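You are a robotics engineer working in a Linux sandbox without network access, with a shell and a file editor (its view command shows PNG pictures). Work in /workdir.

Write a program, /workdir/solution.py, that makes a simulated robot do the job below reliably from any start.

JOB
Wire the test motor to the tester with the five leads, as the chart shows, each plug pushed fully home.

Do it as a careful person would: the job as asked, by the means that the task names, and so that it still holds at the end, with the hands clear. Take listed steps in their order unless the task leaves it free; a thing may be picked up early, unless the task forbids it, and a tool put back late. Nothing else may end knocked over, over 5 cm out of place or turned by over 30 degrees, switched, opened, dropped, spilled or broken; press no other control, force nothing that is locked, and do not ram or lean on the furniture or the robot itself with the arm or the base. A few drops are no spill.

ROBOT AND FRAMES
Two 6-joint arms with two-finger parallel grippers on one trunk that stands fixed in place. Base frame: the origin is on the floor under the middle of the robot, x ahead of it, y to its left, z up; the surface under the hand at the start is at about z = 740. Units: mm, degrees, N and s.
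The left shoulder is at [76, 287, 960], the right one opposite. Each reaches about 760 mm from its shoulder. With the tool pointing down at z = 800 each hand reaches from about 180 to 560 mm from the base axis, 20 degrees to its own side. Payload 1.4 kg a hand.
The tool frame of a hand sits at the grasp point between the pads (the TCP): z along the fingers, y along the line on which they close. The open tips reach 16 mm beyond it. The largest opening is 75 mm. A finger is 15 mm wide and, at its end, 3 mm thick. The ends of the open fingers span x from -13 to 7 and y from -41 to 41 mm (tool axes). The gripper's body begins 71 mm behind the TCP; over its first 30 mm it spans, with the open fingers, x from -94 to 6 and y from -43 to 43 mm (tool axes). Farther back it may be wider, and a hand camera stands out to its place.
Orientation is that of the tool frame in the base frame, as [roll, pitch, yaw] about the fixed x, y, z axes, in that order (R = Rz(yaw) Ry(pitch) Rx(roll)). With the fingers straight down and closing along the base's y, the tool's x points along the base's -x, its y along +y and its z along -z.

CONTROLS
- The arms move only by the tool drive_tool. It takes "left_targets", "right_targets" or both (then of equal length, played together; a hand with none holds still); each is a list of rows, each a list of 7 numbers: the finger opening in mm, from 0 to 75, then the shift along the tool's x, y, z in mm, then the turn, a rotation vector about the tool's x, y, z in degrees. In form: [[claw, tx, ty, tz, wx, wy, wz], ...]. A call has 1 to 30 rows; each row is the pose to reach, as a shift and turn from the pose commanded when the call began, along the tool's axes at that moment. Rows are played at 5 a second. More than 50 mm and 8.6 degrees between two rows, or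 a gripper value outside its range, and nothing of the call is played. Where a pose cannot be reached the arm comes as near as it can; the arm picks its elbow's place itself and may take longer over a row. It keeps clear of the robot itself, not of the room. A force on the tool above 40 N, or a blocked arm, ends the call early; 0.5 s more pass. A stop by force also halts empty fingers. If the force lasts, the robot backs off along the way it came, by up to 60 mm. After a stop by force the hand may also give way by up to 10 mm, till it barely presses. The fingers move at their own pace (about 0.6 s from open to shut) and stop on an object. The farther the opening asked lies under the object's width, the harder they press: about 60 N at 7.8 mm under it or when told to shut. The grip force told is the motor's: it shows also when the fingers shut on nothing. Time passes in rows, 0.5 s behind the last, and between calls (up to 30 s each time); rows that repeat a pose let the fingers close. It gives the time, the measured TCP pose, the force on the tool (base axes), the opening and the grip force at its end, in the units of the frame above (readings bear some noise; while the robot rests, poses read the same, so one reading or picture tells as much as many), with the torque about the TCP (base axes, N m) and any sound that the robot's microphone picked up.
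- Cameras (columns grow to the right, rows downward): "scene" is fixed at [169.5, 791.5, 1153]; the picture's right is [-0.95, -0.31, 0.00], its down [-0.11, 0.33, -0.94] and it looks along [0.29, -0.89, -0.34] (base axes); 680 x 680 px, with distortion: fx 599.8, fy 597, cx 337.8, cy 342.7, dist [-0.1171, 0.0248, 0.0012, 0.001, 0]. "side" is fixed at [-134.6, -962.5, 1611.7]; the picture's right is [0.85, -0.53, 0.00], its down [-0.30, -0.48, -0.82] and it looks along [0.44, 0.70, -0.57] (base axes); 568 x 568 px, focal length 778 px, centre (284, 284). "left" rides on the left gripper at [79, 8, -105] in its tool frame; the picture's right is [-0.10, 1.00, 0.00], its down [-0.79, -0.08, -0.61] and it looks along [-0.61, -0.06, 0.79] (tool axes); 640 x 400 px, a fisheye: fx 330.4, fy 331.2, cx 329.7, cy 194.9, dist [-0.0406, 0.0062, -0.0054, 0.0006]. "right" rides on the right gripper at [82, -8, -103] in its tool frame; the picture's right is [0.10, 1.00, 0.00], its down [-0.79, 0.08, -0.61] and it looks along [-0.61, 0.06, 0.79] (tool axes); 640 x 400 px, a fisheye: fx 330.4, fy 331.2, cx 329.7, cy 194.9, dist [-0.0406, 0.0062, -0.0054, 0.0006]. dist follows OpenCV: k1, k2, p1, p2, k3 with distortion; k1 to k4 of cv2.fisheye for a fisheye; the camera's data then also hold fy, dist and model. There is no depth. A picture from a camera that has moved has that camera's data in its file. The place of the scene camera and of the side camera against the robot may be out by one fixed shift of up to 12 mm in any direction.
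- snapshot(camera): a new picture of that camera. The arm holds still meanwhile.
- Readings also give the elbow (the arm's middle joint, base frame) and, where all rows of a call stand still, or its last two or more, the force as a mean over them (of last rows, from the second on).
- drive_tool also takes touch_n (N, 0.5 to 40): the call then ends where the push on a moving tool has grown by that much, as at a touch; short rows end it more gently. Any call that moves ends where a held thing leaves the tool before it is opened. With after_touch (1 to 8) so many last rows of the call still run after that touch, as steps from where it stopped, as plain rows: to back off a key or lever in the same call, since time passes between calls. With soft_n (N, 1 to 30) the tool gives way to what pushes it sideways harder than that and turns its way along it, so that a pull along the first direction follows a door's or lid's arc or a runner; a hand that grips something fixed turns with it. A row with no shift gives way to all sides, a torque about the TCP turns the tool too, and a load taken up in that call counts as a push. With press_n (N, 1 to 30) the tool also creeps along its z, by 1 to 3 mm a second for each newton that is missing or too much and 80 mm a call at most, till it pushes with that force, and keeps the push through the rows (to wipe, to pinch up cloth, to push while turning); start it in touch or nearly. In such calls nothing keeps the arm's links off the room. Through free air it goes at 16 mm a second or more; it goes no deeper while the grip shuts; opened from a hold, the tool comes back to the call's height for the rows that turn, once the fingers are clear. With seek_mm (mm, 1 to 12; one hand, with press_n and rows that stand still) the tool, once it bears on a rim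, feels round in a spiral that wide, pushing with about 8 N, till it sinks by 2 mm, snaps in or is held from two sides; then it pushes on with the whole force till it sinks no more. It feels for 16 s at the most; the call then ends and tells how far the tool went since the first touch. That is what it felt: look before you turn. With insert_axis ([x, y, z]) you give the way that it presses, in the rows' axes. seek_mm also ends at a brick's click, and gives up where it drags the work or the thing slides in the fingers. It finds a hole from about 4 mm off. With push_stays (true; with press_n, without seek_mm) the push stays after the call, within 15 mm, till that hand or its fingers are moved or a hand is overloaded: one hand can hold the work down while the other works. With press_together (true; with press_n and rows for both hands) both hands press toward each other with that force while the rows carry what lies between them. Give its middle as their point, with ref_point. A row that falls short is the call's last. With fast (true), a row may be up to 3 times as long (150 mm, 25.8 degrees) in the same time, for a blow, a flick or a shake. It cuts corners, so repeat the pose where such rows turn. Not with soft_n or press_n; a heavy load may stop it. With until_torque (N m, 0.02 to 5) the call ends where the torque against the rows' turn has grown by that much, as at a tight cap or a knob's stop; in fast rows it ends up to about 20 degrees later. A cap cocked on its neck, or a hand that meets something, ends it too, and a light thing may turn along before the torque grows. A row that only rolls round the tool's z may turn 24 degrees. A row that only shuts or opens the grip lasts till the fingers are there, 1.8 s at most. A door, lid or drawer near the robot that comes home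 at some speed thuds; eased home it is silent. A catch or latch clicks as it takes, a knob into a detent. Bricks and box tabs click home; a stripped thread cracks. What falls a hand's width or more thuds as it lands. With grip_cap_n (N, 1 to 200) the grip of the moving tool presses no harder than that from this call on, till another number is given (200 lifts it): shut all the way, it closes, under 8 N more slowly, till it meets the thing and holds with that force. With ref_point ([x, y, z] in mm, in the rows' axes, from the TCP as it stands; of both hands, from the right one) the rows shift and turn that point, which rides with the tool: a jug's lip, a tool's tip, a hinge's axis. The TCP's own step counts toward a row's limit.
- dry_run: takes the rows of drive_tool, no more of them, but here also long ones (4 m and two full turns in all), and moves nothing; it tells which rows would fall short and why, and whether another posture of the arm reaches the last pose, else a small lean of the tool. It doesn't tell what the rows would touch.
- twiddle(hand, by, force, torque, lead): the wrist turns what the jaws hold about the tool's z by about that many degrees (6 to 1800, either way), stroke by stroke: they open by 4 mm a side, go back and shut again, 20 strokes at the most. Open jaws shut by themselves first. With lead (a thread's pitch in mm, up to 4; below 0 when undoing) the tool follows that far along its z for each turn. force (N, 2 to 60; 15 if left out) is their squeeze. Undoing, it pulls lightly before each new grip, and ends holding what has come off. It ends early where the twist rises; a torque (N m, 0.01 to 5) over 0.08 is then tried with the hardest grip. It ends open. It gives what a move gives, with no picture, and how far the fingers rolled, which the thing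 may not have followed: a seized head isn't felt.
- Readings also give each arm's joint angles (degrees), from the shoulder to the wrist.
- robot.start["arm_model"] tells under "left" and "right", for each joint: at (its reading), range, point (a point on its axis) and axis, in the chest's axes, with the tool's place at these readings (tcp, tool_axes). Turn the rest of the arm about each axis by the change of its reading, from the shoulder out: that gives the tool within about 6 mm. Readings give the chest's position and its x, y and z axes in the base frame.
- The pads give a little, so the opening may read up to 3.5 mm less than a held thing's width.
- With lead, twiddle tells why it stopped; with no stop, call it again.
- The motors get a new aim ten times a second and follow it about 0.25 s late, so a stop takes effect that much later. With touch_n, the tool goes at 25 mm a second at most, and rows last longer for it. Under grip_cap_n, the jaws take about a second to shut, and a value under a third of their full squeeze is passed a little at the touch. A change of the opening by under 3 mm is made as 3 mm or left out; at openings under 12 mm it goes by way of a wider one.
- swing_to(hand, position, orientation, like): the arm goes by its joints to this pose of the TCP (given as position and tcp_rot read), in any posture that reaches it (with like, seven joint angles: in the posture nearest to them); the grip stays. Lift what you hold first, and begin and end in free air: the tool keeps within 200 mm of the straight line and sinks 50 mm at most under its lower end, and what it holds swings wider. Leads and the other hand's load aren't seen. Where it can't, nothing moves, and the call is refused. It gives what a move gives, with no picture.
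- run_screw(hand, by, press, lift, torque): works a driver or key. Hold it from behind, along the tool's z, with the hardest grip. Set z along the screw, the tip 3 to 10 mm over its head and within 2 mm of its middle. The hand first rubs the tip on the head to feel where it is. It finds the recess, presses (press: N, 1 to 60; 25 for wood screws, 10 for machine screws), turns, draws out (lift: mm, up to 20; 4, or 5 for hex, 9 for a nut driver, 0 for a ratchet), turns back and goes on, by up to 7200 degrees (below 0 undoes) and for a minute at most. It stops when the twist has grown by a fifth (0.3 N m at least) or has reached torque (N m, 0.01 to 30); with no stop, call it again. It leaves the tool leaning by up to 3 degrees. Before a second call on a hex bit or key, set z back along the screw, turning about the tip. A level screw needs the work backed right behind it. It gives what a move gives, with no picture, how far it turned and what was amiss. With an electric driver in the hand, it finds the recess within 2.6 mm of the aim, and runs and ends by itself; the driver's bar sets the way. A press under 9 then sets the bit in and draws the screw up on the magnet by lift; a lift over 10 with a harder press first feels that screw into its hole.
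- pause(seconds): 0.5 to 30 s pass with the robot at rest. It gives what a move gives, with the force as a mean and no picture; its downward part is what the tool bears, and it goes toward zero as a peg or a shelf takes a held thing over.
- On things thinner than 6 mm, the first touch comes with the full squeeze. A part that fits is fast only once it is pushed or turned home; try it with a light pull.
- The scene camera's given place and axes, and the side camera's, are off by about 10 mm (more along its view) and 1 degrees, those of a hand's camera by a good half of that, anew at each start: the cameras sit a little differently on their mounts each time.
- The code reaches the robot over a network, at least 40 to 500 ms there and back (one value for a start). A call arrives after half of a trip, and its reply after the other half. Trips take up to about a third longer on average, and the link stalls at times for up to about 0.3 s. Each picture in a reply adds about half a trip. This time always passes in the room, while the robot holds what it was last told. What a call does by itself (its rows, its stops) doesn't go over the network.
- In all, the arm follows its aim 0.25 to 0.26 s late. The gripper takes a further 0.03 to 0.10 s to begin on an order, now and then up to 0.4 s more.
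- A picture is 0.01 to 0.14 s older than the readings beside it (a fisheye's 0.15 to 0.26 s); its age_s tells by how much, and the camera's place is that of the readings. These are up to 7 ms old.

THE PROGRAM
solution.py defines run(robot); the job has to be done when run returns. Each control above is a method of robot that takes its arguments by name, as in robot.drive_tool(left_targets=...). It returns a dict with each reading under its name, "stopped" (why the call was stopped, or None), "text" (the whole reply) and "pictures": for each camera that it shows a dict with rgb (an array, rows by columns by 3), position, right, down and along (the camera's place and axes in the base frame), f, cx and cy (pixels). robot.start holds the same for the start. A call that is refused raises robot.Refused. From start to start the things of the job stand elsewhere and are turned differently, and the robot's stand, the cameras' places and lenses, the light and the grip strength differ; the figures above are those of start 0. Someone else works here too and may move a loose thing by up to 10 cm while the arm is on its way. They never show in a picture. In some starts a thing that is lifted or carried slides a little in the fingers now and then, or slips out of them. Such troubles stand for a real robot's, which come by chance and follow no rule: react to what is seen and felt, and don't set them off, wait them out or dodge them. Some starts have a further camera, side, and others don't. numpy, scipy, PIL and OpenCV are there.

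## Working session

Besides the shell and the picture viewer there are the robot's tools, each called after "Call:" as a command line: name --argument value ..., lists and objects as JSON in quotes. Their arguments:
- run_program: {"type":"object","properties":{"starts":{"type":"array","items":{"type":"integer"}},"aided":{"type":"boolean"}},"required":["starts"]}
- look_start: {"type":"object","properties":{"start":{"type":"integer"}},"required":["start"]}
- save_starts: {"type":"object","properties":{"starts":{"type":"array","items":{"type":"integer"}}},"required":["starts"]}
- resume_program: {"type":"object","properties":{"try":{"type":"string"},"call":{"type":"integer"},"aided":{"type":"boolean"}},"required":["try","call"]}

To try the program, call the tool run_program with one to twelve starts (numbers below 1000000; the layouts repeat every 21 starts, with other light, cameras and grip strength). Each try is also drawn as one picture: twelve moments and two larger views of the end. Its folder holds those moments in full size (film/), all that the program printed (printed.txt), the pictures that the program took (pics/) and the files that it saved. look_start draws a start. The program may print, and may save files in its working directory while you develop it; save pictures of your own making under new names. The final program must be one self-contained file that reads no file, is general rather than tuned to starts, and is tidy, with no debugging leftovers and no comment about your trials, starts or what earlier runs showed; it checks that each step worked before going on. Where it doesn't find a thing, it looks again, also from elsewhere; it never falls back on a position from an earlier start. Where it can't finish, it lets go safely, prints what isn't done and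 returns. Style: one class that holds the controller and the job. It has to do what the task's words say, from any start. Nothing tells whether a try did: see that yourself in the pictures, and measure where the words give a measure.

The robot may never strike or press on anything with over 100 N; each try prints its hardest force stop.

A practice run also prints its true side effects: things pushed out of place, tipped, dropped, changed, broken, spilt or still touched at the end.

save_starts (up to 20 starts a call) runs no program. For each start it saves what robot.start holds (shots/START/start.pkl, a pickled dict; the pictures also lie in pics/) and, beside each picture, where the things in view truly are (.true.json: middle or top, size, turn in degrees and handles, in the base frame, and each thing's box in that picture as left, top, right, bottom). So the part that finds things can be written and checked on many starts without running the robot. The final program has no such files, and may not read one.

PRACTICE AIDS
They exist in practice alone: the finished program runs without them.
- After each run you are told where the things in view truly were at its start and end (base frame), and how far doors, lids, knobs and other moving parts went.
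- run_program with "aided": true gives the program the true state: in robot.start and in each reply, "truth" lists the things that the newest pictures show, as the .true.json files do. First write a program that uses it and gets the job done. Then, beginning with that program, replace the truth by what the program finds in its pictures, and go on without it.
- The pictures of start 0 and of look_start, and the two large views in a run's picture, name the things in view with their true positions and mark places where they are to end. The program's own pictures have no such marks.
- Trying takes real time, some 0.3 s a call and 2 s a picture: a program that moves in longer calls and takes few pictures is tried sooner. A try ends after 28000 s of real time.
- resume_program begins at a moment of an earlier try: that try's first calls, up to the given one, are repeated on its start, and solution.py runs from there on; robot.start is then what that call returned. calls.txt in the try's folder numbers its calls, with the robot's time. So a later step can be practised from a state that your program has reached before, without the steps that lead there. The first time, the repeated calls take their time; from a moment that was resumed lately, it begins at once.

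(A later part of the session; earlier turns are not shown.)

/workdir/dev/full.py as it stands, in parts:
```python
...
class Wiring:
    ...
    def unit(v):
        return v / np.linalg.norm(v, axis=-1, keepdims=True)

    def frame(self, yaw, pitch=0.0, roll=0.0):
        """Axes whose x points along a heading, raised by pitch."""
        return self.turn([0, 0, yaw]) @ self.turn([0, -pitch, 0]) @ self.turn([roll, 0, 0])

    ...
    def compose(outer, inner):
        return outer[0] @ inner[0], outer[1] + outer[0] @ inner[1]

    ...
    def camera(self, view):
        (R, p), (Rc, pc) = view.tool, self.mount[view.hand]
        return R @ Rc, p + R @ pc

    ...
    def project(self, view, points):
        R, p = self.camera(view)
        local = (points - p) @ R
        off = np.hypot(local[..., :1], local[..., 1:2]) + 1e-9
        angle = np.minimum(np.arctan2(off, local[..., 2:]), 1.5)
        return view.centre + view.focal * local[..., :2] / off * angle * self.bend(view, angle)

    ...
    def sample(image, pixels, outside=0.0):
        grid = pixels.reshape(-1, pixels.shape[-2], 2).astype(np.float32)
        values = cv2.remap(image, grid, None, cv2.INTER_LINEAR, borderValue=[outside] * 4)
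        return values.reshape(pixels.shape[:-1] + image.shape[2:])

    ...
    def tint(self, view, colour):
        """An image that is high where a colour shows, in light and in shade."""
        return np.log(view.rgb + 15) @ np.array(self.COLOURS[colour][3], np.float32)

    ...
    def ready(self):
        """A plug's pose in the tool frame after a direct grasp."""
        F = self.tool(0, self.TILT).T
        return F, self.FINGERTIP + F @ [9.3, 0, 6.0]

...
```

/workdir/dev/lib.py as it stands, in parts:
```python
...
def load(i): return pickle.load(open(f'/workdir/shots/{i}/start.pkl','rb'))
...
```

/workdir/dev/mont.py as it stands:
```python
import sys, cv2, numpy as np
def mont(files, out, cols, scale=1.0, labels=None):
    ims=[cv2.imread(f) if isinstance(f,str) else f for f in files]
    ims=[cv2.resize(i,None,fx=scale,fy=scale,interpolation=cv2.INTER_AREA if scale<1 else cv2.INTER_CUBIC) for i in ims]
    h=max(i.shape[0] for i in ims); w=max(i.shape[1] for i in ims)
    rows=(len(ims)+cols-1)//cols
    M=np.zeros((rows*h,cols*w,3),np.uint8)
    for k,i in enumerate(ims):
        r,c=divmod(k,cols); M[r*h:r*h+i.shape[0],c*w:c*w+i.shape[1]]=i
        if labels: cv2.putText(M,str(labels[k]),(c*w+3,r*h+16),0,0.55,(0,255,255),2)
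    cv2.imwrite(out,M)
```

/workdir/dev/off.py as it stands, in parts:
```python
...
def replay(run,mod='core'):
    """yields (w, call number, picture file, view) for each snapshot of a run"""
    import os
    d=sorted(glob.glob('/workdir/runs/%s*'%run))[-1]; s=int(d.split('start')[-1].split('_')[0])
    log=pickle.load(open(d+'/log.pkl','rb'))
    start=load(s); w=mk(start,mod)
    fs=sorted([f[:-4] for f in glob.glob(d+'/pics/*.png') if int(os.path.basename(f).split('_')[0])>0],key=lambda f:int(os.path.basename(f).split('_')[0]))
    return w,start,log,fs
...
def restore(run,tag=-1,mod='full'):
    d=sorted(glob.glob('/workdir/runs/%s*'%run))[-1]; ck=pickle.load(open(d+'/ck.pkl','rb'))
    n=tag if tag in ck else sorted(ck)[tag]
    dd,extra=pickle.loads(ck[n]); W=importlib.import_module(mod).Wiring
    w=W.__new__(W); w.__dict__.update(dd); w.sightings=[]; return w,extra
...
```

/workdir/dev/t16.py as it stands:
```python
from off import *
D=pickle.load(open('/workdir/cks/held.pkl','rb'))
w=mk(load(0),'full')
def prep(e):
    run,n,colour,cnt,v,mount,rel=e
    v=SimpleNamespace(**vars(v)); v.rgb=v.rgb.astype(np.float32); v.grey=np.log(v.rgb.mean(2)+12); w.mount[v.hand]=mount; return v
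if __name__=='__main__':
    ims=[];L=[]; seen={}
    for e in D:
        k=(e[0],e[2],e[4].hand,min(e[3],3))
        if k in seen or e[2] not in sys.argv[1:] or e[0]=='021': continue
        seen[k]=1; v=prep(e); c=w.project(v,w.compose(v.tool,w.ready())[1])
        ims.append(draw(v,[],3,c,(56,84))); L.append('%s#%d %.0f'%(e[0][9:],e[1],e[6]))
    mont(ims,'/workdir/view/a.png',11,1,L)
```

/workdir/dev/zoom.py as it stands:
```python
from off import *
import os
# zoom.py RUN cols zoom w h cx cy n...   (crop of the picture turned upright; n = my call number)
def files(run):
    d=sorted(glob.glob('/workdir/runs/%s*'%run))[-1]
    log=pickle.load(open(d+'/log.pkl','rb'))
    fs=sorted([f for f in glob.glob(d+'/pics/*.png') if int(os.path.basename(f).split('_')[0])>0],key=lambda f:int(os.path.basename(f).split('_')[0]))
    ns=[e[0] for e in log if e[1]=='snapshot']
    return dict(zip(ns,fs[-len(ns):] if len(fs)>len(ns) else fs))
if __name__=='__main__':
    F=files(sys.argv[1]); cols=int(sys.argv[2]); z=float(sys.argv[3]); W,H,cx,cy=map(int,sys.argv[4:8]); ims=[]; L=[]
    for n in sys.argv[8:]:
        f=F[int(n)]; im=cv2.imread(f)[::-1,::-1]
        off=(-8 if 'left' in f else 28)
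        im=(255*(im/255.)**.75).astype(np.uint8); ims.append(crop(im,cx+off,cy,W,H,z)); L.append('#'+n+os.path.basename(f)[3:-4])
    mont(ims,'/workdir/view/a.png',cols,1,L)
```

View /workdir/view/a.png

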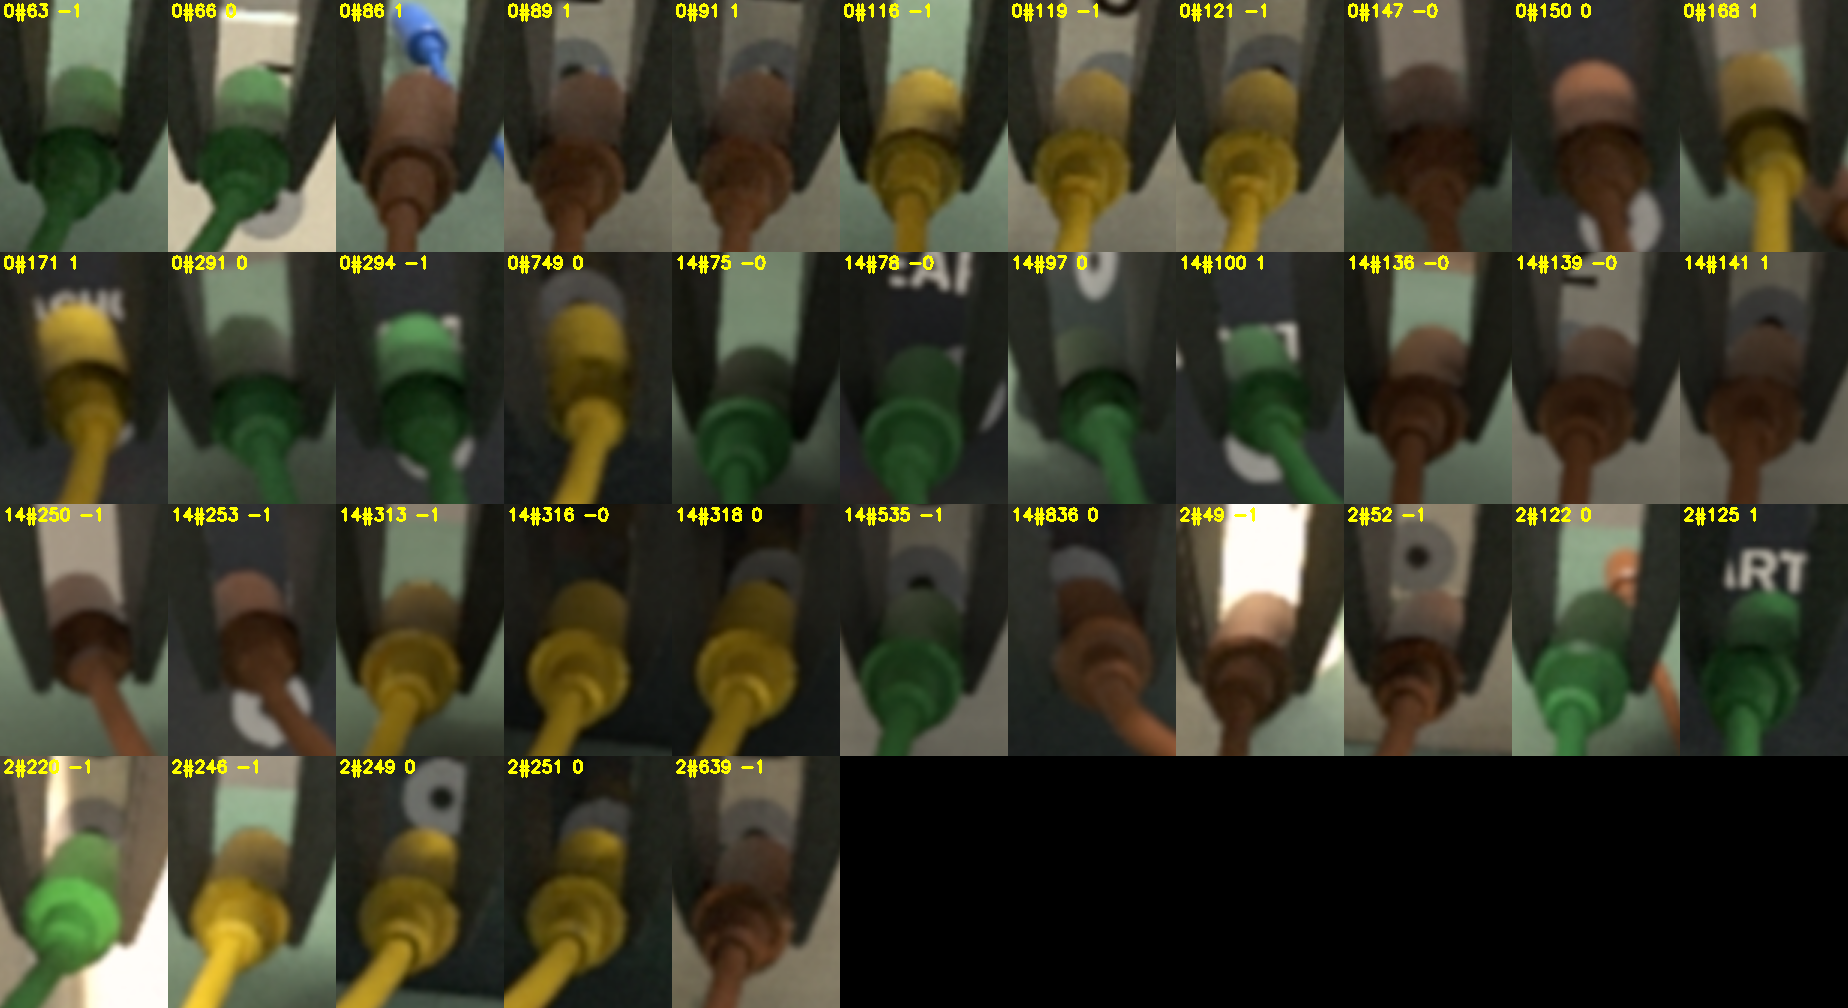

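```bash
cd /workdir/dev; cat > t17.py <<'EOF'
from t16 import *
import itertools
def rim(w,view,image,centres,R,angles,r=6.3,k=1.5):
    """fall across a circle round each centre"""
    a=np.radians(angles); radial=np.c_[0*a,np.sin(a),np.cos(a)]@R.T
    px=w.project(view,centres[:,None]+r*radial); n=w.unit(w.project(view,centres[:,None]+(r+.3)*radial)-px)*k
    return np.nan_to_num(w.sample(image,px-n,np.nan)-w.sample(image,px+n,np.nan))
res=[]
for e in D:
    v=prep(e); colour=e[2]; R,p=w.compose(v.tool,w.ready())
    image=np.dstack([np.log(v.rgb+15),w.tint(v,colour)])
    eye=w.camera(v)[1]; rear=p-15*R[:,0]; ray=w.unit(rear-eye); up=np.cross(ray,R[:,1])
    g=np.array(list(itertools.product(np.arange(-9,12.1,1.5),np.arange(-1.5,1.6,.3),np.arange(-7,7.1,.3))))
    C=rear+g@np.array([ray,R[:,1],up])
    f=rim(w,v,image,C,R,np.r_[np.arange(-60,61,8),np.arange(60,141,8),-np.arange(60,141,8)])
    s=(np.minimum(np.linalg.norm(f[...,:3],axis=2),.4)+2*np.clip(f[...,3],-.2,.2)).mean(1)
    b=s.argmax(); c=C[b]; other=s[np.abs(g[:,2]-g[b,2])>1.5].max()
    P=np.arange(-9,26,.5); Y=np.arange(-2,2.1,1)
    F=np.array([c+30*(R@w.frame(y,q))[:,0] for q in P for y in Y])
    f=rim(w,v,image,F,R,np.arange(-56,57,7))
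    m=np.minimum(np.linalg.norm(f[...,:3],axis=2),.4).mean(1).reshape(len(P),-1); t=np.clip(f[...,3],-.2,.2).mean(1).reshape(len(P),-1)
    sc=(m+2*t).max(1); near=np.abs(P-e[6])<3.1
    i=np.where(near,sc,-9).argmax(); j=np.where(np.abs(P-P[i])>3,sc,-9).argmax()
    res.append((e[0][-2:]+'#%d'%e[1],colour[:3],s[b],other,*g[b],P[i]-e[6],sc[i],P[j],sc[j]))
a=np.array([r[2:] for r in res])
print('rear',np.percentile(a[:,0],[0,5,50]),'margin',np.percentile(a[:,0]-a[:,1],[0,5,50]))
print('ray,y,up',a[:,2:5].mean(0),a[:,2:5].std(0)); print('pitch err',a[:,5].mean(),a[:,5].std(),'front',np.percentile(a[:,6],[0,5,50]))
for r in sorted(res,key=lambda r:r[8]-r[10])[:22]: print(*r[:2],np.array(r[2:]))
EOF
python3 t17.py
```

```text
rear [0.5 0.6 0.7] margin [0.  0.  0.1]
ray,y,up [-1.2  0.3 -1. ] [7.6 0.5 2.4]
pitch err -0.3736780686982352 1.7158601465162033 front [0.  0.3 0.7]
t0#171 yel [ 0.7  0.7 -4.5  0.3  6.5 -2.9  0.1 -9.   0.7]
t0#315 yel [ 0.8  0.7 -4.5  0.3  6.5 -2.8  0.1 -9.   0.7]
t0#801 yel [ 0.8  0.7 -1.5 -0.3 -2.5 -2.8  0.3 -8.   0.8]
t0#804 yel [ 0.7  0.7  0.  -0.6  4.7 -3.   0.  -9.   0.5]
t2#1157 blu [ 0.7  0.6  4.5 -0.6  5.3 -2.8  0.2 16.5  0.5]
t0#1026 bro [ 0.6  0.6 -7.5  0.   6.8  2.9  0.  25.5  0.4]
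t2#1322 bro [ 0.6  0.6 12.  -1.2  5.9  2.8  0.1 25.5  0.5]
t0#1047 bro [ 0.6  0.6 -7.5  0.   6.8  2.9  0.  25.5  0.3]
t0#684 bro [ 0.7  0.6 -4.5  0.   6.8  1.6  0.1 25.5  0.4]
t0#194 bro [ 0.6  0.6 -1.5  0.   6.8  2.2  0.  22.5  0.3]
t0#864 yel [ 0.5  0.4 -4.5  1.2  6.8 -3.   0.2 16.5  0.4]
t2#1160 blu [ 0.6  0.6  6.  -0.6  4.1  0.3  0.1 -9.   0.3]
14#644 bro [ 0.5  0.4 -9.   1.5  0.8 -2.7  0.3 -9.   0.4]
21#455 blu [ 0.8  0.6 -6.   0.3 -3.4 -2.9  0.4 -6.5  0.5]
14#189 gre [ 0.7  0.6  6.   0.9 -5.5  2.9  0.5  5.5  0.5]
14#709 gre [ 0.8  0.5 12.   0.3  0.5  2.1  0.4 20.   0.4]
t0#397 blu [ 0.7  0.6 12.   0.6 -3.1  2.7  0.7  5.5  0.8]
14#444 blu [ 0.8  0.5 -3.   0.3 -1.6  0.   0.5 10.   0.5]
14#731 gre [ 0.8  0.5 12.   0.3  0.5  2.2  0.4 20.   0.4]
21#298 yel [ 0.7  0.6  9.   0.   2.3 -1.8  0.8  1.5  0.8]
t0#867 yel [ 0.7  0.7 -1.5 -0.6 -0.4 -2.6  0.7 -8.5  0.7]
14#97 gre [ 0.7  0.6 12.   0.3 -1.3  2.   0.3 15.   0.3]
```

```bash
cd /workdir/runs; for r in 024_start0 024_start14 024_start2; do echo $r; grep -E " seat " $r/notes.txt | sed "s/[(',)]//g; s/seat //" | cut -c1-100; done; grep -v travel 024_start14/notes.txt | sed -n '/^#4[3-9][0-9] /p' | grep -v scan | cut -c1-170
```

```text
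024_start0
#102 motor 1 9 0.73 -1.2 508 -142 785 y0 p0.1 T519 -142 785 t91
#134 motor 2 8 0.75 0.3 507 -187 785 y-0 p-0.0 T519 -187 785 t90
#415 motor 0 7 0.74 -0.1 507 -97 785 y0 p-0.1 T519 -97 785 t91
#447 motor 3 6 0.73 0.2 507 -232 785 y0 p-0.1 T519 -232 785 t91
#494 tester 1 9 0.73 1.1 507 130 785 y-0 p-0.1 T519 130 785 t90
#526 tester 3 8 0.75 0.8 507 40 785 y-0 p-0.1 T519 40 785 t91
#1072 motor 3 6 0.75 0.2 507 -232 785 y-0 p-0.1 T519 -232 785 t90
#1074 motor 2 6 0.76 0.1 507 -187 785 y-0 p-0.0 T519 -187 785 t90
#1076 motor 1 6 0.72 0.1 507 -142 785 y0 p-0.1 T519 -142 785 t90
#1078 motor 0 6 0.73 -0.3 507 -97 785 y-0 p-0.1 T519 -97 785 t90
#1080 tester 3 8 0.75 1.5 506 40 785 y-0 p0.1 T518 40 785 t90
#1083 tester 1 8 0.73 1.4 506 130 785 y-0 p-0.0 T519 130 785 t90
024_start14
#176 motor 1 9 0.74 -1.2 529 -190 785 y-2 p-0.1 T519 -192 785 t90
#331 tester 4 9 0.76 0.7 542 -39 785 y-0 p-0.2 T519 -55 785 t90
#364 motor 2 8 0.76 -0.3 527 -235 785 y-2 p-0.1 T519 -237 785 t90
#393 motor 3 7 0.75 -0.5 525 -280 785 y-2 p-0.2 T519 -282 785 t90
#428 tester 3 8 0.74 0.5 543 5 785 y-0 p-0.2 T519 -10 785 t90
#517 tester 1 7 0.74 1.0 543 94 785 y-0 p0.0 T519 80 785 t90
#590 motor 0 6 0.74 -1.3 531 -145 785 y-2 p-0.1 T519 -147 785 t90
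#863 tester 0 6 0.73 1.8 542 140 785 y0 p0.2 T518 125 785 t90
#1046 motor 3 6 0.74 2.3 522 -280 785 y-2 p-0.1 T516 -282 785 t90
#1048 motor 2 6 0.75 0.6 526 -236 785 y-2 p-0.2 T518 -237 785 t90
#1050 motor 1 6 0.73 -1.1 529 -190 785 y-2 p-0.1 T519 -192 785 t90
#1052 motor 0 6 0.73 -1.6 531 -145 785 y-2 p-0.1 T519 -147 785 t90
#1054 tester 4 0 0.71 15.9 527 -42 785 y-2 p-0.1 T519 -55 785 t90
#1062 tester 4 0 0.70 15.1 528 -42 785 y-2 p-0.1 T519 -55 785 t90
#1070 tester 4 2 0.59 3.4 539 -42 785 y-1 p0.1 T519 -55 785 t90
#1078 tester 4 2 0.24 -2.3 545 -41 785 y-1 p-0.1 T519 -55 785 t90
#1080 tester 3 0 0.74 14.9 528 6 785 y-1 p-0.0 T519 -10 785 t90
#1090 tester 3 2 0.32 3.4 540 2 785 y-1 p0.1 T518 -10 785 t90
#1093 tester 1 8 0.74 1.2 543 95 785 y-1 p-0.1 T519 80 785 t90
#1095 tester 0 8 0.73 2.0 542 140 785 y-0 p0.1 T518 125 785 t90
024_start2
#262 tester 4 9 0.77 1.0 427 -102 785 y0 p0.1 T419 -105 785 t89
#381 tester 3 8 0.74 1.1 426 -57 785 y0 p0.2 T419 -60 785 t90
#589 tester 2 7 0.70 6.2 420 -12 785 y1 p-0.2 T412 -15 785 t90
#599 tester 2 7 0.72 0.7 426 -12 785 y1 p-0.0 T419 -15 785 t89
#1394 motor 1 8 0.68 0.0 429 -239 785 y0 p-0.2 T418 -242 785 t90
#1471 motor 1 7 0.70 -1.1 430 -239 785 y1 p0.0 T418 -242 785 t90
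#1473 tester 4 6 0.78 2.4 425 -102 785 y1 p0.2 T419 -105 785 t91
#1475 tester 3 7 0.69 5.9 421 -58 785 y0 p-0.1 T419 -60 785 t90
#1485 tester 3 7 0.68 1.2 426 -57 785 y1 p0.1 T419 -60 785 t91
#1487 tester 2 7 0.25 2.8 424 -11 785 y1 p-0.1 T379 -89 794 t65
#432 PLAN blue ('motor', 0) right {'swivel': 0.0, 'tilt': 38.0, 'roll': 0.0, 'slide': 0.0, 'along': -7.4, 'gap': 23.0, 'room': 28.2, 'cost': 1.2} None
#436 spot 0.71 0.80 48 (311 -443 746 y-89 p1.0) T(302 -442 746 t90)
#438 down [ 1.7 -1.   1.8 -0.7 -0.1  0.1]
#439 gap 11.4 [7.9 0.  4.7] [ 0.  -0.8]
#441 held 0.72 0.72 [7.3 0.4 5. ] [-0.2 -0.7]
#444 held 0.66 0.77 [ 7.7  0.5 -1. ] [  0.6 -21.4]
#444 sight 7 True tip [-26.5  -0.4 -13.1] bias [ 1.5 -1.4 -0.9 -0.4  0.   0.3] (489 -144 782 y-2 p-19.9) T(479 -148 787 t91)
#446 STOP right stopped in row 21 (right hand): the force on the tool passed its limit at 40 N (the readings are from after the stop); the commanded pose is now the measu
#449 MARK right
#453 PLAN blue ('motor', 0) right {'swivel': 180.0, 'tilt': 38.0, 'roll': 0.0, 'slide': 0.0, 'along': 0.0, 'gap': 23.0, 'room': 18.4, 'cost': 5.6} (array([ 429.2, -279.7,
#457 spot 0.46 0.41 1 (467 -275 746 y-130 p0.4) T(467 -309 747 t90)
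#461 down [ 0.9  3.7  6.9  2.  -0.5  0.5]
#462 gap 1.6 [-1.1  0.   0.4] [180.    1.8]
#464 MARK right
#465 STOP right stopped in row 9 (right hand): the force on the tool passed its limit at 46 N (the readings are from after the stop); the commanded pose is now the measur
#468 PLAN blue ('motor', 0) right {'swivel': -25.0, 'tilt': -30.0, 'roll': 0.0, 'slide': 0.0, 'along': -8.0, 'gap': 30.4, 'room': 6.9, 'cost': 9.9} (array([ 429.2, -339.4
#472 spot 0.67 0.80 92 (480 -308 746 y-59 p-0.1) T(475 -314 747 t90)
#474 down [ 1.3 -0.2  6.4  0.5  0.   0. ]
#475 gap 11.7 [10.1  0.  11.5] [ 0.  68.9]
#480 MARK right
#492 PLAN blue ('tester', 1) left {'swivel': 0.0, 'tilt': 38.0, 'roll': 0.0, 'slide': 0.0, 'along': -7.4, 'gap': 23.0, 'room': 19.1, 'cost': 1.2} None
#496 spot 0.68 0.78 41 (323 107 744 y55 p0.4) T(304 103 747 t90)
#498 down [ 0.8  0.5  2.   0.3  0.1 -0.4]
#499 gap 11.4 [8.4 0.  4.4] [ 0.  -0.3]
```

```bash
cd /workdir/runs; head -1 024_start14/notes.txt; head -1 024_start2/notes.txt;  grep -E "PLAN|sight" 024_start14/notes.txt | awk '/PLAN/{p=$3" "$4$5" "$6; f=1} /sight/&&f{f=0; print p,$0}' | sed 's/tip \[[^]]*\]//; s/  */ /g' | cut -c1-150 | awk '!s[$1$2$3]++'; cd ../dev; python3 - <<'EOF'
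from off import *
for r in ('024_start0','024_start14','024_start2'):
    w,_=restore(r,0); print(r,w.offsets,{h:m[1] for h,m in w.mount.items()})
EOF
```

```text
#0 travel left 9 room 64 need 8 0 0
#0 travel left 10 room 64 need 8 0 0
green ('tester',2) right #78 sight 2 False bias [10.9 6.3 -6.4 -1.5 0. -0.5] (513 53 776 y-1 p-0.9) T(496 40 782 t107)
green ('tester',2) left #100 sight 9 True bias [ 0.6 -0.1 -0.2 -1.1 0.1 -0.2] (500 51 790 y-0 p-0.3) T(471 39 796 t108)
brown ('motor',1) right #139 sight 9 False bias [ 0.7 -2.5 -1. -0.4 -0.1 0. ] (492 -195 794 y-3 p0.8) T(483 -198 793 t91)
green ('motor',4) right #192 sight 7 False bias [-4.5 -0.3 -0.9 -0.7 -0. -0.7] (479 -327 789 y-4 p-1.0) T(459 -331 796 t109)
brown ('tester',0) left #253 sight 9 True bias [ 5.2 1.8 1.5 -1.2 0. -1.5] (513 143 797 y-1 p2.5) T(477 130 801 t105)
yellow ('tester',4) right #316 sight 6 False bias [14.4 7.9 -2.6 -1.5 -0.1 0.8] (510 -29 776 y1 p-1.3) T(489 -43 775 t90)
yellow ('motor',2) right #349 sight 9 True bias [-0.4 -1.3 -1.1 -0.4 -0. -0.3] (482 -239 788 y-3 p-0.0) T(477 -243 787 t90)
red ('motor',3) right #382 sight 8 True bias [-1.7 -0.2 -0.9 -0.3 -0.1 -0. ] (482 -278 790 y-2 p0.2) T(473 -281 790 t90)
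red ('tester',3) right #413 sight 2 False bias [ 8.7 7.2 -4. -1. 0. -0.3] (511 16 792 y0 p0.2) T(496 4 791 t91)
blue ('motor',0) right #444 sight 7 True bias [ 1.5 -1.4 -0.9 -0.4 0. 0.3] (489 -144 782 y-2 p-19.9) T(479 -148 787 t91)
blue ('tester',1) left #504 sight 6 False bias [ 0.7 -0.2 1.4 -0.8 -0.2 -0.1] (502 94 793 y-0 p0.2) T(478 81 794 t90)
024_start0 {'left': array([ 0.5, -0.5,  0.3,  2.5,  2.3,  3.1]), 'right': array([-0.8, -0.1,  0.1,  3.1, -2. , -1.9])} {'left': array([ 74. ,   2.5, -99.6]), 'right': array([  76.9,   -3.9, -110.7])}
024_start14 {'left': array([-1.7,  0.2, -0.3, -3.4,  0.9, -4.7]), 'right': array([-0. , -0.2, -0.9, -0.2, -0.2,  3.9])} {'left': array([  87.8,   11.3, -100. ]), 'right': array([  83.5,   -3.9, -104. ])}
024_start2 {'left': array([-0.8, -0.1,  0. , -0.5,  1.1,  2.1]), 'right': array([-0.4, -0.4, -0.6, -1.3, -1.5,  0.6])} {'left': array([  85. ,    8.5, -104.8]), 'right': array([  83.3,   -9.6, -102.7])}
```

```bash
cd /workdir/runs; grep -E "RAKE|over|raked|STOP|PLAN|REFUS" 024_start2/notes.txt | sed "s/{'swivel'://; s/'[a-z]*': //g; s/stopped in row//; s/; the commanded.*//; s/(the readings.*//; s/np.float64//; s/array//" | cut -c1-140 | head -70
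```

```text
#40 PLAN brown ('motor', 1) right  12.0, 38.0, 10.0, 0.0, -7.4, 26.1, 16.7, 8.0} None
#61 PLAN brown ('motor', 1) right  12.0, 38.0, 0.0, 0.0, -7.4, 26.1, 8.2, 3.0} None
#85 PLAN brown ('motor', 1) right  180.0, -30.0, 0.0, 0.0, 8.0, 23.0, 8.7, 3.9} (([ 329.5, -298. ,  746.5]), (-60.00678446096937))
#113 PLAN green ('tester', 2) right  0.0, 38.0, 0.0, 0.0, -7.4, 23.0, 28.8, 5.6} None
#134 PLAN green ('tester', 2) right  0.0, 38.0, 0.0, 0.0, -7.4, 23.0, 28.6, 2.0} None
#156 PLAN green ('tester', 2) left  180.0, 15.0, 0.0, 0.0, 8.0, 23.0, 28.1, 3.2} (([349.5,  91.1, 746.5]), (82.47774153079757))
#184 PLAN green ('motor', 4) right  0.0, 38.0, 0.0, 0.0, -7.4, 23.0, 14.0, 1.2} None
#206 PLAN green ('motor', 4) right  0.0, 38.0, 0.0, 0.0, -7.4, 23.0, 21.3, 1.2} None
#225 STOP right  7 (right hand): the arm was blocked
#227 STOP right  7 (right hand): the force on the tool passed its limit at 40 N 
#228 STOP right  6 (right hand): the force on the tool passed its limit at 40 N 
#229 STOP right  6 (right hand): the force on the tool passed its limit at 40 N 
#230 STOP right  10 (right hand): the held thing left the tool
#237 PLAN yellow ('tester', 4) right  0.0, 38.0, 0.0, 0.0, -7.4, 23.0, 28.4, 1.2} None
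#258 STOP right  7 (right hand): the arm was blocked
#266 PLAN brown ('tester', 0) right  0.0, 38.0, 0.0, 0.0, -7.4, 23.0, 28.3, 3.2} None
#287 PLAN brown ('tester', 0) right  0.0, 38.0, 0.0, 0.0, -7.4, 23.0, 28.4, 3.6} None
#309 PLAN brown ('tester', 0) left  180.0, 38.0, 0.0, 0.0, 0.0, 23.0, 28.4, 2.8} (([309.5, 230.9, 746.5]), (90.87974957796217))
#339 PLAN yellow ('motor', 2) right  0.0, 38.0, 0.0, 0.0, -7.4, 23.0, 16.1, 1.2} None
#348 STOP right  1 (right hand): the force on the tool passed its limit at 40 N 
#354 PLAN red ('tester', 3) right  0.0, 38.0, 0.0, 0.0, -7.4, 23.0, 26.8, 5.6} None
#377 STOP right  7 (right hand): the arm was blocked
#385 PLAN blue ('motor', 0) right  0.0, 15.0, -24.0, 0.0, 0.0, 23.0, 11.0, 12.0} (([ 289.5, -439.4,  746.5]), (-86.12249402962769))
#392 STOP right  1 (right hand): the force on the tool passed its limit at 40 N 
#398 PLAN blue ('motor', 0) right  0.0, 15.0, -24.0, 0.0, 0.0, 23.0, 13.0, 12.0} (([ 289.5, -439.3,  746.5]), (-86.1043385088997))
#415 PLAN blue ('motor', 0) right  0.0, 38.0, 0.0, 0.0, -7.4, 23.0, 11.5, 1.2} None
#421 STOP right  6 (right hand): the force on the tool passed its limit at 40 N 
#430 STOP right  7 (right hand): the force on the tool passed its limit at 40 N 
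#436 PLAN blue ('motor', 0) right  0.0, -10.0, 0.0, 0.0, 8.0, 23.0, 35.7, 6.8} (([ 289.5, -410.1,  746.5]), (-59.549523385786415))
#464 PLAN green ('motor', 4) right  -25.0, 38.0, 24.0, 0.0, 0.0, 30.4, 5.8, 21.0} (([ 349.5, -349.8,  746.5]), (3.251089359721272))
#492 PLAN yellow ('motor', 2) right  180.0, 15.0, 0.0, 0.0, 0.0, 23.0, 35.3, 11.6} (([ 349.5, -249.9,  746.5]), (-98.38572333719905))
#508 PLAN green ('tester', 2) right  0.0, 38.0, 0.0, 0.0, -7.4, 23.0, 28.5, 12.4} None
#515 STOP right  1 (right hand): the force on the tool passed its limit at 40 N 
#549 PLAN green ('motor', 4) right  50.0, 38.0, 0.0, 5.0, 0.0, 45.7, 4.0, 25.8} (([ 349.5, -418.3,  746.5]), (-0.8205357055815009))
#565 PLAN green ('tester', 2) right  12.0, 38.0, 0.0, 0.0, -7.4, 26.1, 14.2, 14.6} None
#584 STOP right  7 (right hand): the arm was blocked
#595 STOP right  11 (right hand): the arm was blocked
#623 PLAN brown ('motor', 1) right  0.0, 38.0, 0.0, 0.0, -7.4, 23.0, 27.8, 4.0} None
#671 PLAN brown ('motor', 1) right  0.0, 38.0, 0.0, 0.0, -7.4, 23.0, 27.8, 3.6} None
#714 PLAN brown ('motor', 1) right  0.0, -10.0, 0.0, 0.0, 0.0, 23.0, 35.2, 2.9} (([ 349.5, -274.1,  746.5]), (-74.49416742405367))
#752 PLAN blue ('motor', 0) right  0.0, 38.0, 0.0, 0.0, -7.4, 23.0, 11.8, 5.6} None
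#759 STOP right  1 (right hand): the force on the tool passed its limit at 40 N 
#794 PLAN blue ('motor', 0) right  0.0, 38.0, 0.0, 0.0, -7.4, 23.0, 28.4, 2.0} None
#802 STOP right  7 (right hand): the force on the tool passed its limit at 45 N 
#838 PLAN blue ('motor', 0) right  0.0, -10.0, 0.0, 0.0, 0.0, 23.0, 36.0, 8.4} (([ 309.5, -356. ,  746.5]), (-85.6849368116706))
#871 PLAN blue ('tester', 1) right  180.0, -10.0, 0.0, 5.0, 0.0, 23.0, 8.6, 11.1} (([ 269.5, -173.7,  746.5]), (135.38497554035754))
#906 PLAN brown ('tester', 0) right  0.0, 38.0, 0.0, 0.0, -7.4, 23.0, 28.0, 4.0} None
#953 PLAN brown ('tester', 0) right  0.0, 38.0, 0.0, 0.0, -7.4, 23.0, 28.0, 8.3} None
#998 PLAN brown ('tester', 0) left  180.0, 38.0, 0.0, 0.0, 0.0, 23.0, 28.1, 5.2} (([269.5, 245.6, 746.5]), (89.27467980239638))
#1036 PLAN blue ('tester', 1) left  0.0, 38.0, 0.0, 0.0, -7.4, 23.0, 28.2, 12.4} None
#1040 PLAN blue ('tester', 1) right  0.0, 38.0, 0.0, 0.0, -7.4, 23.0, 27.7, 8.0} None
#1074 PLAN blue ('tester', 1) right  0.0, 38.0, 0.0, 0.0, 0.0, 23.0, 27.5, 16.0} (([ 329.5, -347.9,  746.5]), (-41.925991146322545))
#1078 PLAN blue ('tester', 1) right  0.0, 15.0, 0.0, 0.0, -8.0, 23.0, 19.4, 11.2} (([ 309.5, -324.6,  746.5]), (-37.2282253724102))
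#1110 PLAN blue ('motor', 0) right  -25.0, 15.0, 0.0, 0.0, -8.0, 30.4, 7.7, 14.1} (([ 349.5, -399. ,  746.5]), (-45.67726006820251))
#1118 STOP right  1 (right hand): the force on the tool passed its limit at 40 N 
#1147 PLAN blue ('motor', 0) right  0.0, 38.0, 0.0, 0.0, -7.4, 23.0, 28.0, 9.6} None
#1161 STOP right  4 (right hand): the force on the tool passed its limit at 71 N 
#1168 STOP right  12 (right hand): the force on the tool passed its limit at 53 N 
#1172 STOP right  5 (right hand): the force on the tool passed its limit at 42 N 
#1180 STOP right  5 (right hand): the force on the tool passed its limit at 46 N 
#1184 STOP right  7 (right hand): the force on the tool passed its limit at 49 N 
#1188 STOP right  6 (right hand): the force on the tool passed its limit at 60 N 
#1191 PLAN blue ('motor', 0) right  180.0, -10.0, 0.0, 0.0, -8.0, 23.0, 19.6, 4.8} (([ 309.5, -267. ,  746.5]), (-60.37861485203074))
#1196 STOP right  20 (right hand): the force on the tool passed its limit at 43 N 
#1200 STOP right  4 (right hand): the force on the tool passed its limit at 46 N 
#1208 STOP right  5 (right hand): the force on the tool passed its limit at 47 N 
#1212 STOP right  7 (right hand): the force on the tool passed its limit at 48 N 
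#1216 STOP right  6 (right hand): the force on the tool passed its limit at 56 N 
#1219 PLAN yellow ('motor', 2) left  -50.0, 38.0, -24.0, -5.0, 0.0, 45.7, 0.0, 47.8} (([349.5,  83.7, 746.5]), (37.93390121044354))
#1220 STOP right  4 (right hand): the force on the tool passed its limit at 54 N 
```

```bash
cd /workdir; cd runs; grep -v -E "travel|scan" 024_start2/notes.txt | awk '{n=substr($1,2)+0} (n>=40&&n<=100)||(n>=206&&n<=232)||(n>=339&&n<=352)' | sed "s/{'swivel'://; s/'[a-z]*': //g; s/stopped in row//; s/; the commanded.*//; s/(the readings.*//; s/np.float64//; s/array//; s/  */ /g" | cut -c1-160
```

```text
#40 PLAN brown ('motor', 1) right 12.0, 38.0, 10.0, 0.0, -7.4, 26.1, 16.7, 8.0} None
#44 spot 0.68 0.92 55 (417 -303 745 y-83 p0.1) T(403 -304 746 t90)
#46 down [ 0.2 -0.2 3.8 -0.8 -0.1 0.2]
#47 gap 11.2 [9.1 0. 2.3] [0. 0.8]
#49 held 0.56 0.61 [10.7 1.2 2.2] [1. 0.4]
#52 held 0.55 0.72 [12.5 1.2 -3. ] [ 0.9 -17.2]
#52 sight 9 True tip [-28.2 -4.5 -15.7] bias [-1. -1.5 0.9 -0.2 0.2 0. ] (386 -244 779 y-1 p-19.0) T(372 -247 785 t87)
#57 MARK right
#61 PLAN brown ('motor', 1) right 12.0, 38.0, 0.0, 0.0, -7.4, 26.1, 8.2, 3.0} None
#65 spot 0.68 0.94 54 (417 -302 745 y-69 p0.3) T(403 -304 746 t90)
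#69 down [-9.2 -2.5 2.7 -1.7 1.3 -0.3]
#70 gap 11.2 [9.5 0. 3.9] [ 0. -1.2]
#72 held 0.54 0.54 [9. 0.9 4.8] [ 0.8 -0.6]
#75 held 0.57 0.69 [14.8 0.4 -1.4] [ 0.6 -17.3]
#75 sight 9 True tip [-24.4 -7. -17.3] bias [-0.7 -1.5 0.7 -0.2 0.2 -0.1] (390 -246 777 y-1 p-18.0) T(374 -248 783 t90)
#81 MARK right
#85 PLAN brown ('motor', 1) right 180.0, -30.0, 0.0, 0.0, 8.0, 23.0, 8.7, 3.9} (([ 329.5, -298. , 746.5]), (-60.00678446096937))
#89 spot 0.65 0.85 83 (414 -299 743 y-58 p0.1) T(404 -304 746 t90)
#91 down [-0.4 0.2 5.7 -1.7 -0.3 0.3]
#92 gap 11.8 [10.2 0. 13.4] [180. -70.4]
#97 MARK right
#206 PLAN green ('motor', 4) right 0.0, 38.0, 0.0, 0.0, -7.4, 23.0, 21.3, 1.2} None
#210 spot 0.71 0.72 46 (384 -447 745 y-86 p2.0) T(373 -446 746 t90)
#212 down [ 0. -1. 2.9 -1. 0.2 0.1]
#213 gap 11.5 [8.1 0. 3.3] [ 0. -1.4]
#215 held 0.64 0.72 [8.9 0.8 3.8] [ 0.2 -1. ]
#218 held 0.66 0.75 [8.9 0.8 3.8] [ 0.2 -1. ]
#218 sight 9 False tip [-25. 1.3 5.4] bias [-0. 1.9 1.3 0.1 0. -0.2] (389 -373 790 y0 p-0.1) T(376 -376 791 t90)
#220 held 0.68 0.76 [8.9 0.8 3.8] [ 0.2 -1. ]
#220 sight 9 True tip [-2. 0.3 -1.5] bias [ 1.7 1.3 0.5 0.4 -0.1 0.1] (412 -374 784 y1 p-0.1) T(397 -378 784 t90)
#222 held 0.69 0.76 [8.9 0.8 3.8] [ 0.2 -1. ]
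#222 sight 9 True tip [-5.8 0.6 -0.1] bias [ 1.3 1.3 0.6 0.3 -0.1 0. ] (409 -374 785 y1 p-0.3) T(393 -377 786 t90)
#223 press (6, 3.5) tip [4.2 0.6 0.6] 
#224 press (12, 8) tip [13.8 0.5 1.1] 
#225 STOP right 7 (right hand): the arm was blocked
#225 press ((19.786547193940226), 24) tip [17.1 -0.3 0.7] 
#226 held 0.67 0.77 [5.2 0.6 1. ] [ 0.4 -17.5]
#226 sight 8 False tip [ 11.4 0.3 -11.2] bias [ 0.4 2.1 0.3 0.2 -0.2 -0. ] (427 -374 782 y-0 p-16.7) T(416 -377 786 t88)
#227 STOP right 7 (right hand): the force on the tool passed its limit at 40 N 
#228 STOP right 6 (right hand): the force on the tool passed its limit at 40 N 
#229 STOP right 6 (right hand): the force on the tool passed its limit at 40 N 
#230 STOP right 10 (right hand): the held thing left the tool
#339 PLAN yellow ('motor', 2) right 0.0, 38.0, 0.0, 0.0, -7.4, 23.0, 16.1, 1.2} None
#343 spot 0.64 0.82 59 (256 -439 746 y-93 p1.6) T(246 -439 747 t90)
#347 down [-2.2 0.7 1.2 -0.8 0.9 0.6]
#348 STOP right 1 (right hand): the force on the tool passed its limit at 40 N 
#348 gap 15.7 [9.4 0. 4.2] [ 0. -1.2]
#350 MARK right
```

View /workdir/runs/024_start2/film.png

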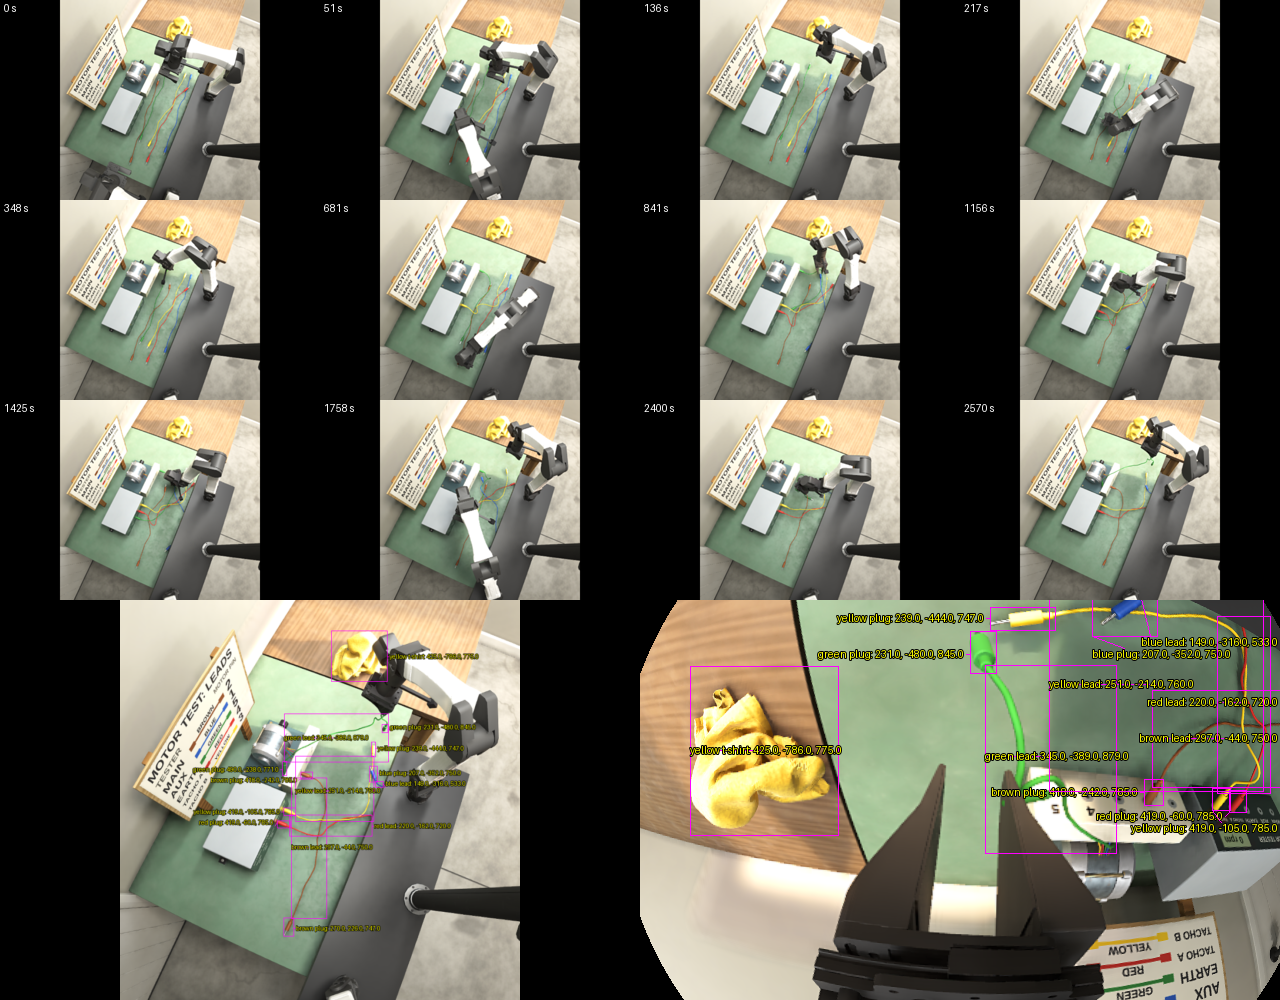

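```bash
cd /workdir/dev; grep -v -E "travel|scan" ../runs/024_start2/notes.txt | awk '{n=substr($1,2)+0} (n>=385&&n<=393)||(n>=415&&n<=431)||(n>=508&&n<=517)||(n>=752&&n<=760)' | grep -E "spot|down|gap " | cut -c1-100; python3 zoom.py 024_start2 5 1.6 220 240 335 260 343 389 419 512 756 ; python3 - <<'EOF'
from off import *
log=pickle.load(open('../runs/024_start2/log.pkl','rb'))
for n in (347,348,391,392,420,421,514,515): 
    r=log[n-1][3]; print(n,r['right_position'],r['right_wrist_force'],r['right_finger_gap'],r['right_grip_force'])
print(log[347][3]['text'][:500])
EOF
```

```text
#389 spot 0.73 0.78 73 (211 -447 743 y-87 p-0.1) T(205 -445 746 t90)
#391 down [ 3.3 -1.8  6.1 -0.4 -0.2  0.5]
#392 gap 14.7 [ 4.3  0.  -2.4] [ 0.  22.4]
#419 spot 0.74 0.74 45 (287 -444 746 y-68 p1.2) T(278 -447 746 t90)
#421 down [-1.3  0.1  1.2  0.1  0.2 -0.3]
#422 gap 11.5 [9.8 0.  5.3] [0.  0.2]
#512 spot 0.68 0.72 45 (343 -163 745 y54 p1.0) T(331 -169 747 t90)
#514 down [ 3.4  1.1  2.1  1.  -1.3 -0.1]
#515 gap 11.5 [4.2 0.  3.3] [ 0.  -2.2]
#756 spot 0.60 0.77 42 (318 -363 744 y-54 p-0.2) T(305 -363 747 t90)
#758 down [ 3.6  0.2  2.3 -1.6 -1.4  0.6]
#759 gap 11.5 [2.8 0.  2.6] [ 0.  -3.4]
347 [243.0, -422.0, 756.1] [-4.0, 10.4, 28.4] 22.4 0.1
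348 [242.7, -422.3, 756.9] [0.7, -0.4, 0.1] 15.7 0.1
391 [209.0, -441.0, 764.0] [1.2, -0.4, 17.8] 22.7 0.0
392 [208.9, -440.7, 763.9] [0.9, -0.3, 0.5] 14.7 0.0
420 [269.2, -427.8, 767.7] [0.0, 0.2, -0.3] 23.0 0.1
421 [268.3, -428.4, 754.4] [0.3, 1.3, 3.9] 23.0 0.1
514 [327.8, -180.4, 750.5] [-5.4, -6.9, 18.5] 23.7 0.0
515 [329.4, -179.4, 751.1] [0.2, 0.3, 0.3] 11.5 60.0
time_s: 650.5
left_position: [257.9, 473.2, 955.5]
left_tcp_rot: [-178.7, 8.7, 177.5]
left_wrist_force: [-0.6, 0.2, 0.4]
left_mean force: [0.25, -0.23, -0.38]
left_torque: [0.01, -0.03, -0.02]
left_finger_gap: 74.9
left_grip_force: 0.0
left_joint angles: [-39.1, 0.2, 0.0, 109.0, 65.1, 83.3, -41.4]
left_elbow: [76.0, 313.2, 1224.0]
right_position: [242.7, -422.3, 756.9]
right_tcp_rot: [-174.8, 40.0, 92.2]
right_wrist_force: [0.7, -0.4, 0.1]
right_mean force: [-3.07, 10.89, 28.74]
right_torque: [-
```

View /workdir/view/a.png

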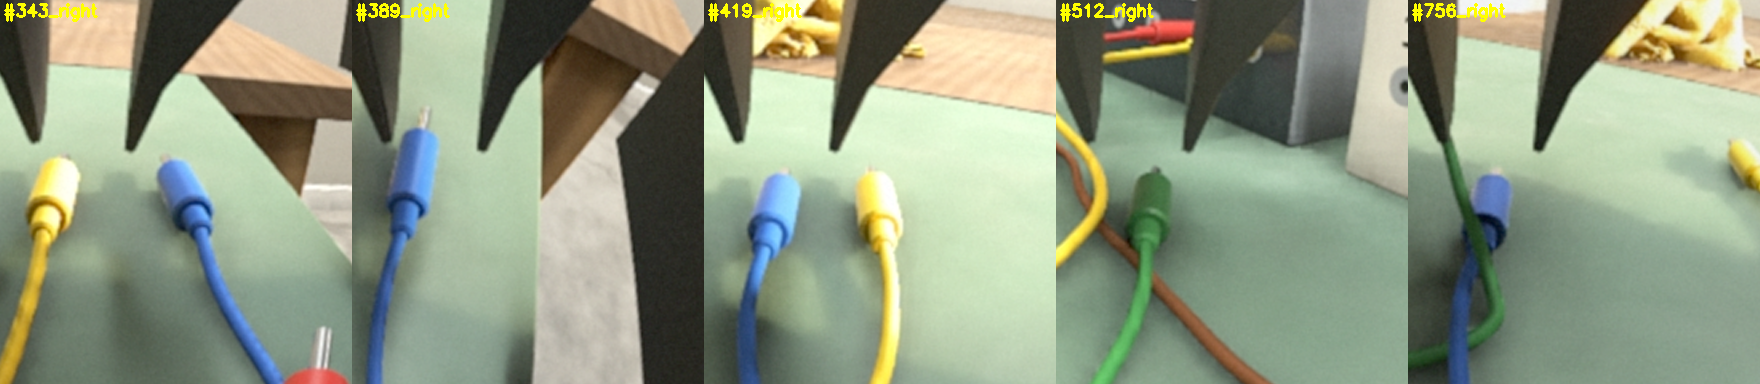

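```bash
cd /workdir/dev; cat > track.py <<'EOF'
from off import *
# track.py RUN colour [from to]: true places of a lead's plugs and middle whenever they change
d=sorted(glob.glob('/workdir/runs/%s*'%sys.argv[1]))[-1]; log=pickle.load(open(d+'/log.pkl','rb'))
lo,hi=(int(sys.argv[3]),int(sys.argv[4])) if len(sys.argv)>4 else (0,1e9)
known=[]; out=[]
for e in log:
    T=e[3].get('truth'); T=T['things'] if isinstance(T,dict) else T
    for t in T or []:
        if t['name'].startswith(sys.argv[2]) and 'shirt' not in t['name']:
            c=np.array(t['centre']); k=t['name'][-4:]
            if not any(k==a and np.linalg.norm(c-b)<15 for a,b in known[-4:]):
                known.append((k,c))
                if lo<=e[0]<=hi: out.append('#%d %s%s'%(e[0],k[0],c.astype(int)))
print(' '.join(out).replace('  ',' ')[:1800])
EOF
python3 track.py 024_start2 blue 0 900; python3 track.py 024_start2 red
```

```text
#1 l[ 192 -171 742] #1 p[179 103 746] #1 p[ 205 -445 746] #407 p[ 207 -444 771] #408 l[ 204 -191 747] #408 p[180 78 747] #408 p[ 280 -441 776] #409 p[ 280 -438 747] #425 l[ 200 -150 748] #425 p[ 367 -204 796] #426 p[180 77 747] #429 l[ 191 -188 747] #429 p[ 279 -443 771] #430 p[ 278 -446 747] #445 p[ 281 -417 772] #446 l[ 177 -171 742] #446 p[176 85 747] #446 p[ 281 -415 748] #518 l[ 169 -149 725] #518 p[ 297 -368 747] #759 p[ 312 -369 749] #760 p[177 80 749] #760 p[ 305 -365 774] #761 l[ 169 -152 734] #762 l[ 195 -139 741] #762 p[ 371 -213 796] #763 p[174 82 747] #767 p[ 305 -361 769] #768 l[ 181 -152 734] #768 p[ 307 -364 747] #804 p[ 318 -368 774] #805 p[169 84 748] #806 l[ 192 -131 740] #806 p[ 362 -214 786] #811 l[ 213 -155 756] #811 p[ 316 -358 768] #812 p[163 87 747] #812 p[ 317 -363 748] #813 l[ 230 -156 749] #815 p[ 338 -363 747] #843 p[ 366 -352 747] #844 p[159 87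 747] #846 p[ 389 -342 748] #847 l[ 241 -152 747]
#1 l[250 -74 743] #1 p[258 199 746] #1 p[ 201 -338 750] #362 p[258 198 766] #364 l[ 280 -130 750] #364 p[372 -61 779] #367 p[400 -59 784] #367 p[ 201 -338 750] #375 l[ 293 -123 754] #377 p[419 -60 786] #407 p[ 184 -354 747] #408 l[ 290 -141 752] #423 p[ 183 -371 747] #449 p[ 172 -382 747] #450 p[419 -60 785] #518 l[ 279 -153 751] #811 l[ 292 -176 755] #811 p[ 169 -397 747] #1161 l[ 275 -178 755] #1161 p[419 -60 785] #1165 p[ 161 -411 746] #1168 l[ 282 -192 771] #1193 l[ 230 -177 734] #1193 p[ 121 -241 572] #1194 p[419 -60 785] #1194 p[ 129 -254 570] #1204 p[ 136 -240 548] #1205 l[ 226 -176 725] #1208 p[ 133 -234 568] #1209 p[419 -60 785] #1216 p[ 133 -222 554] #1234 p[ 135 -219 536] #1235 l[ 221 -163 720]
```

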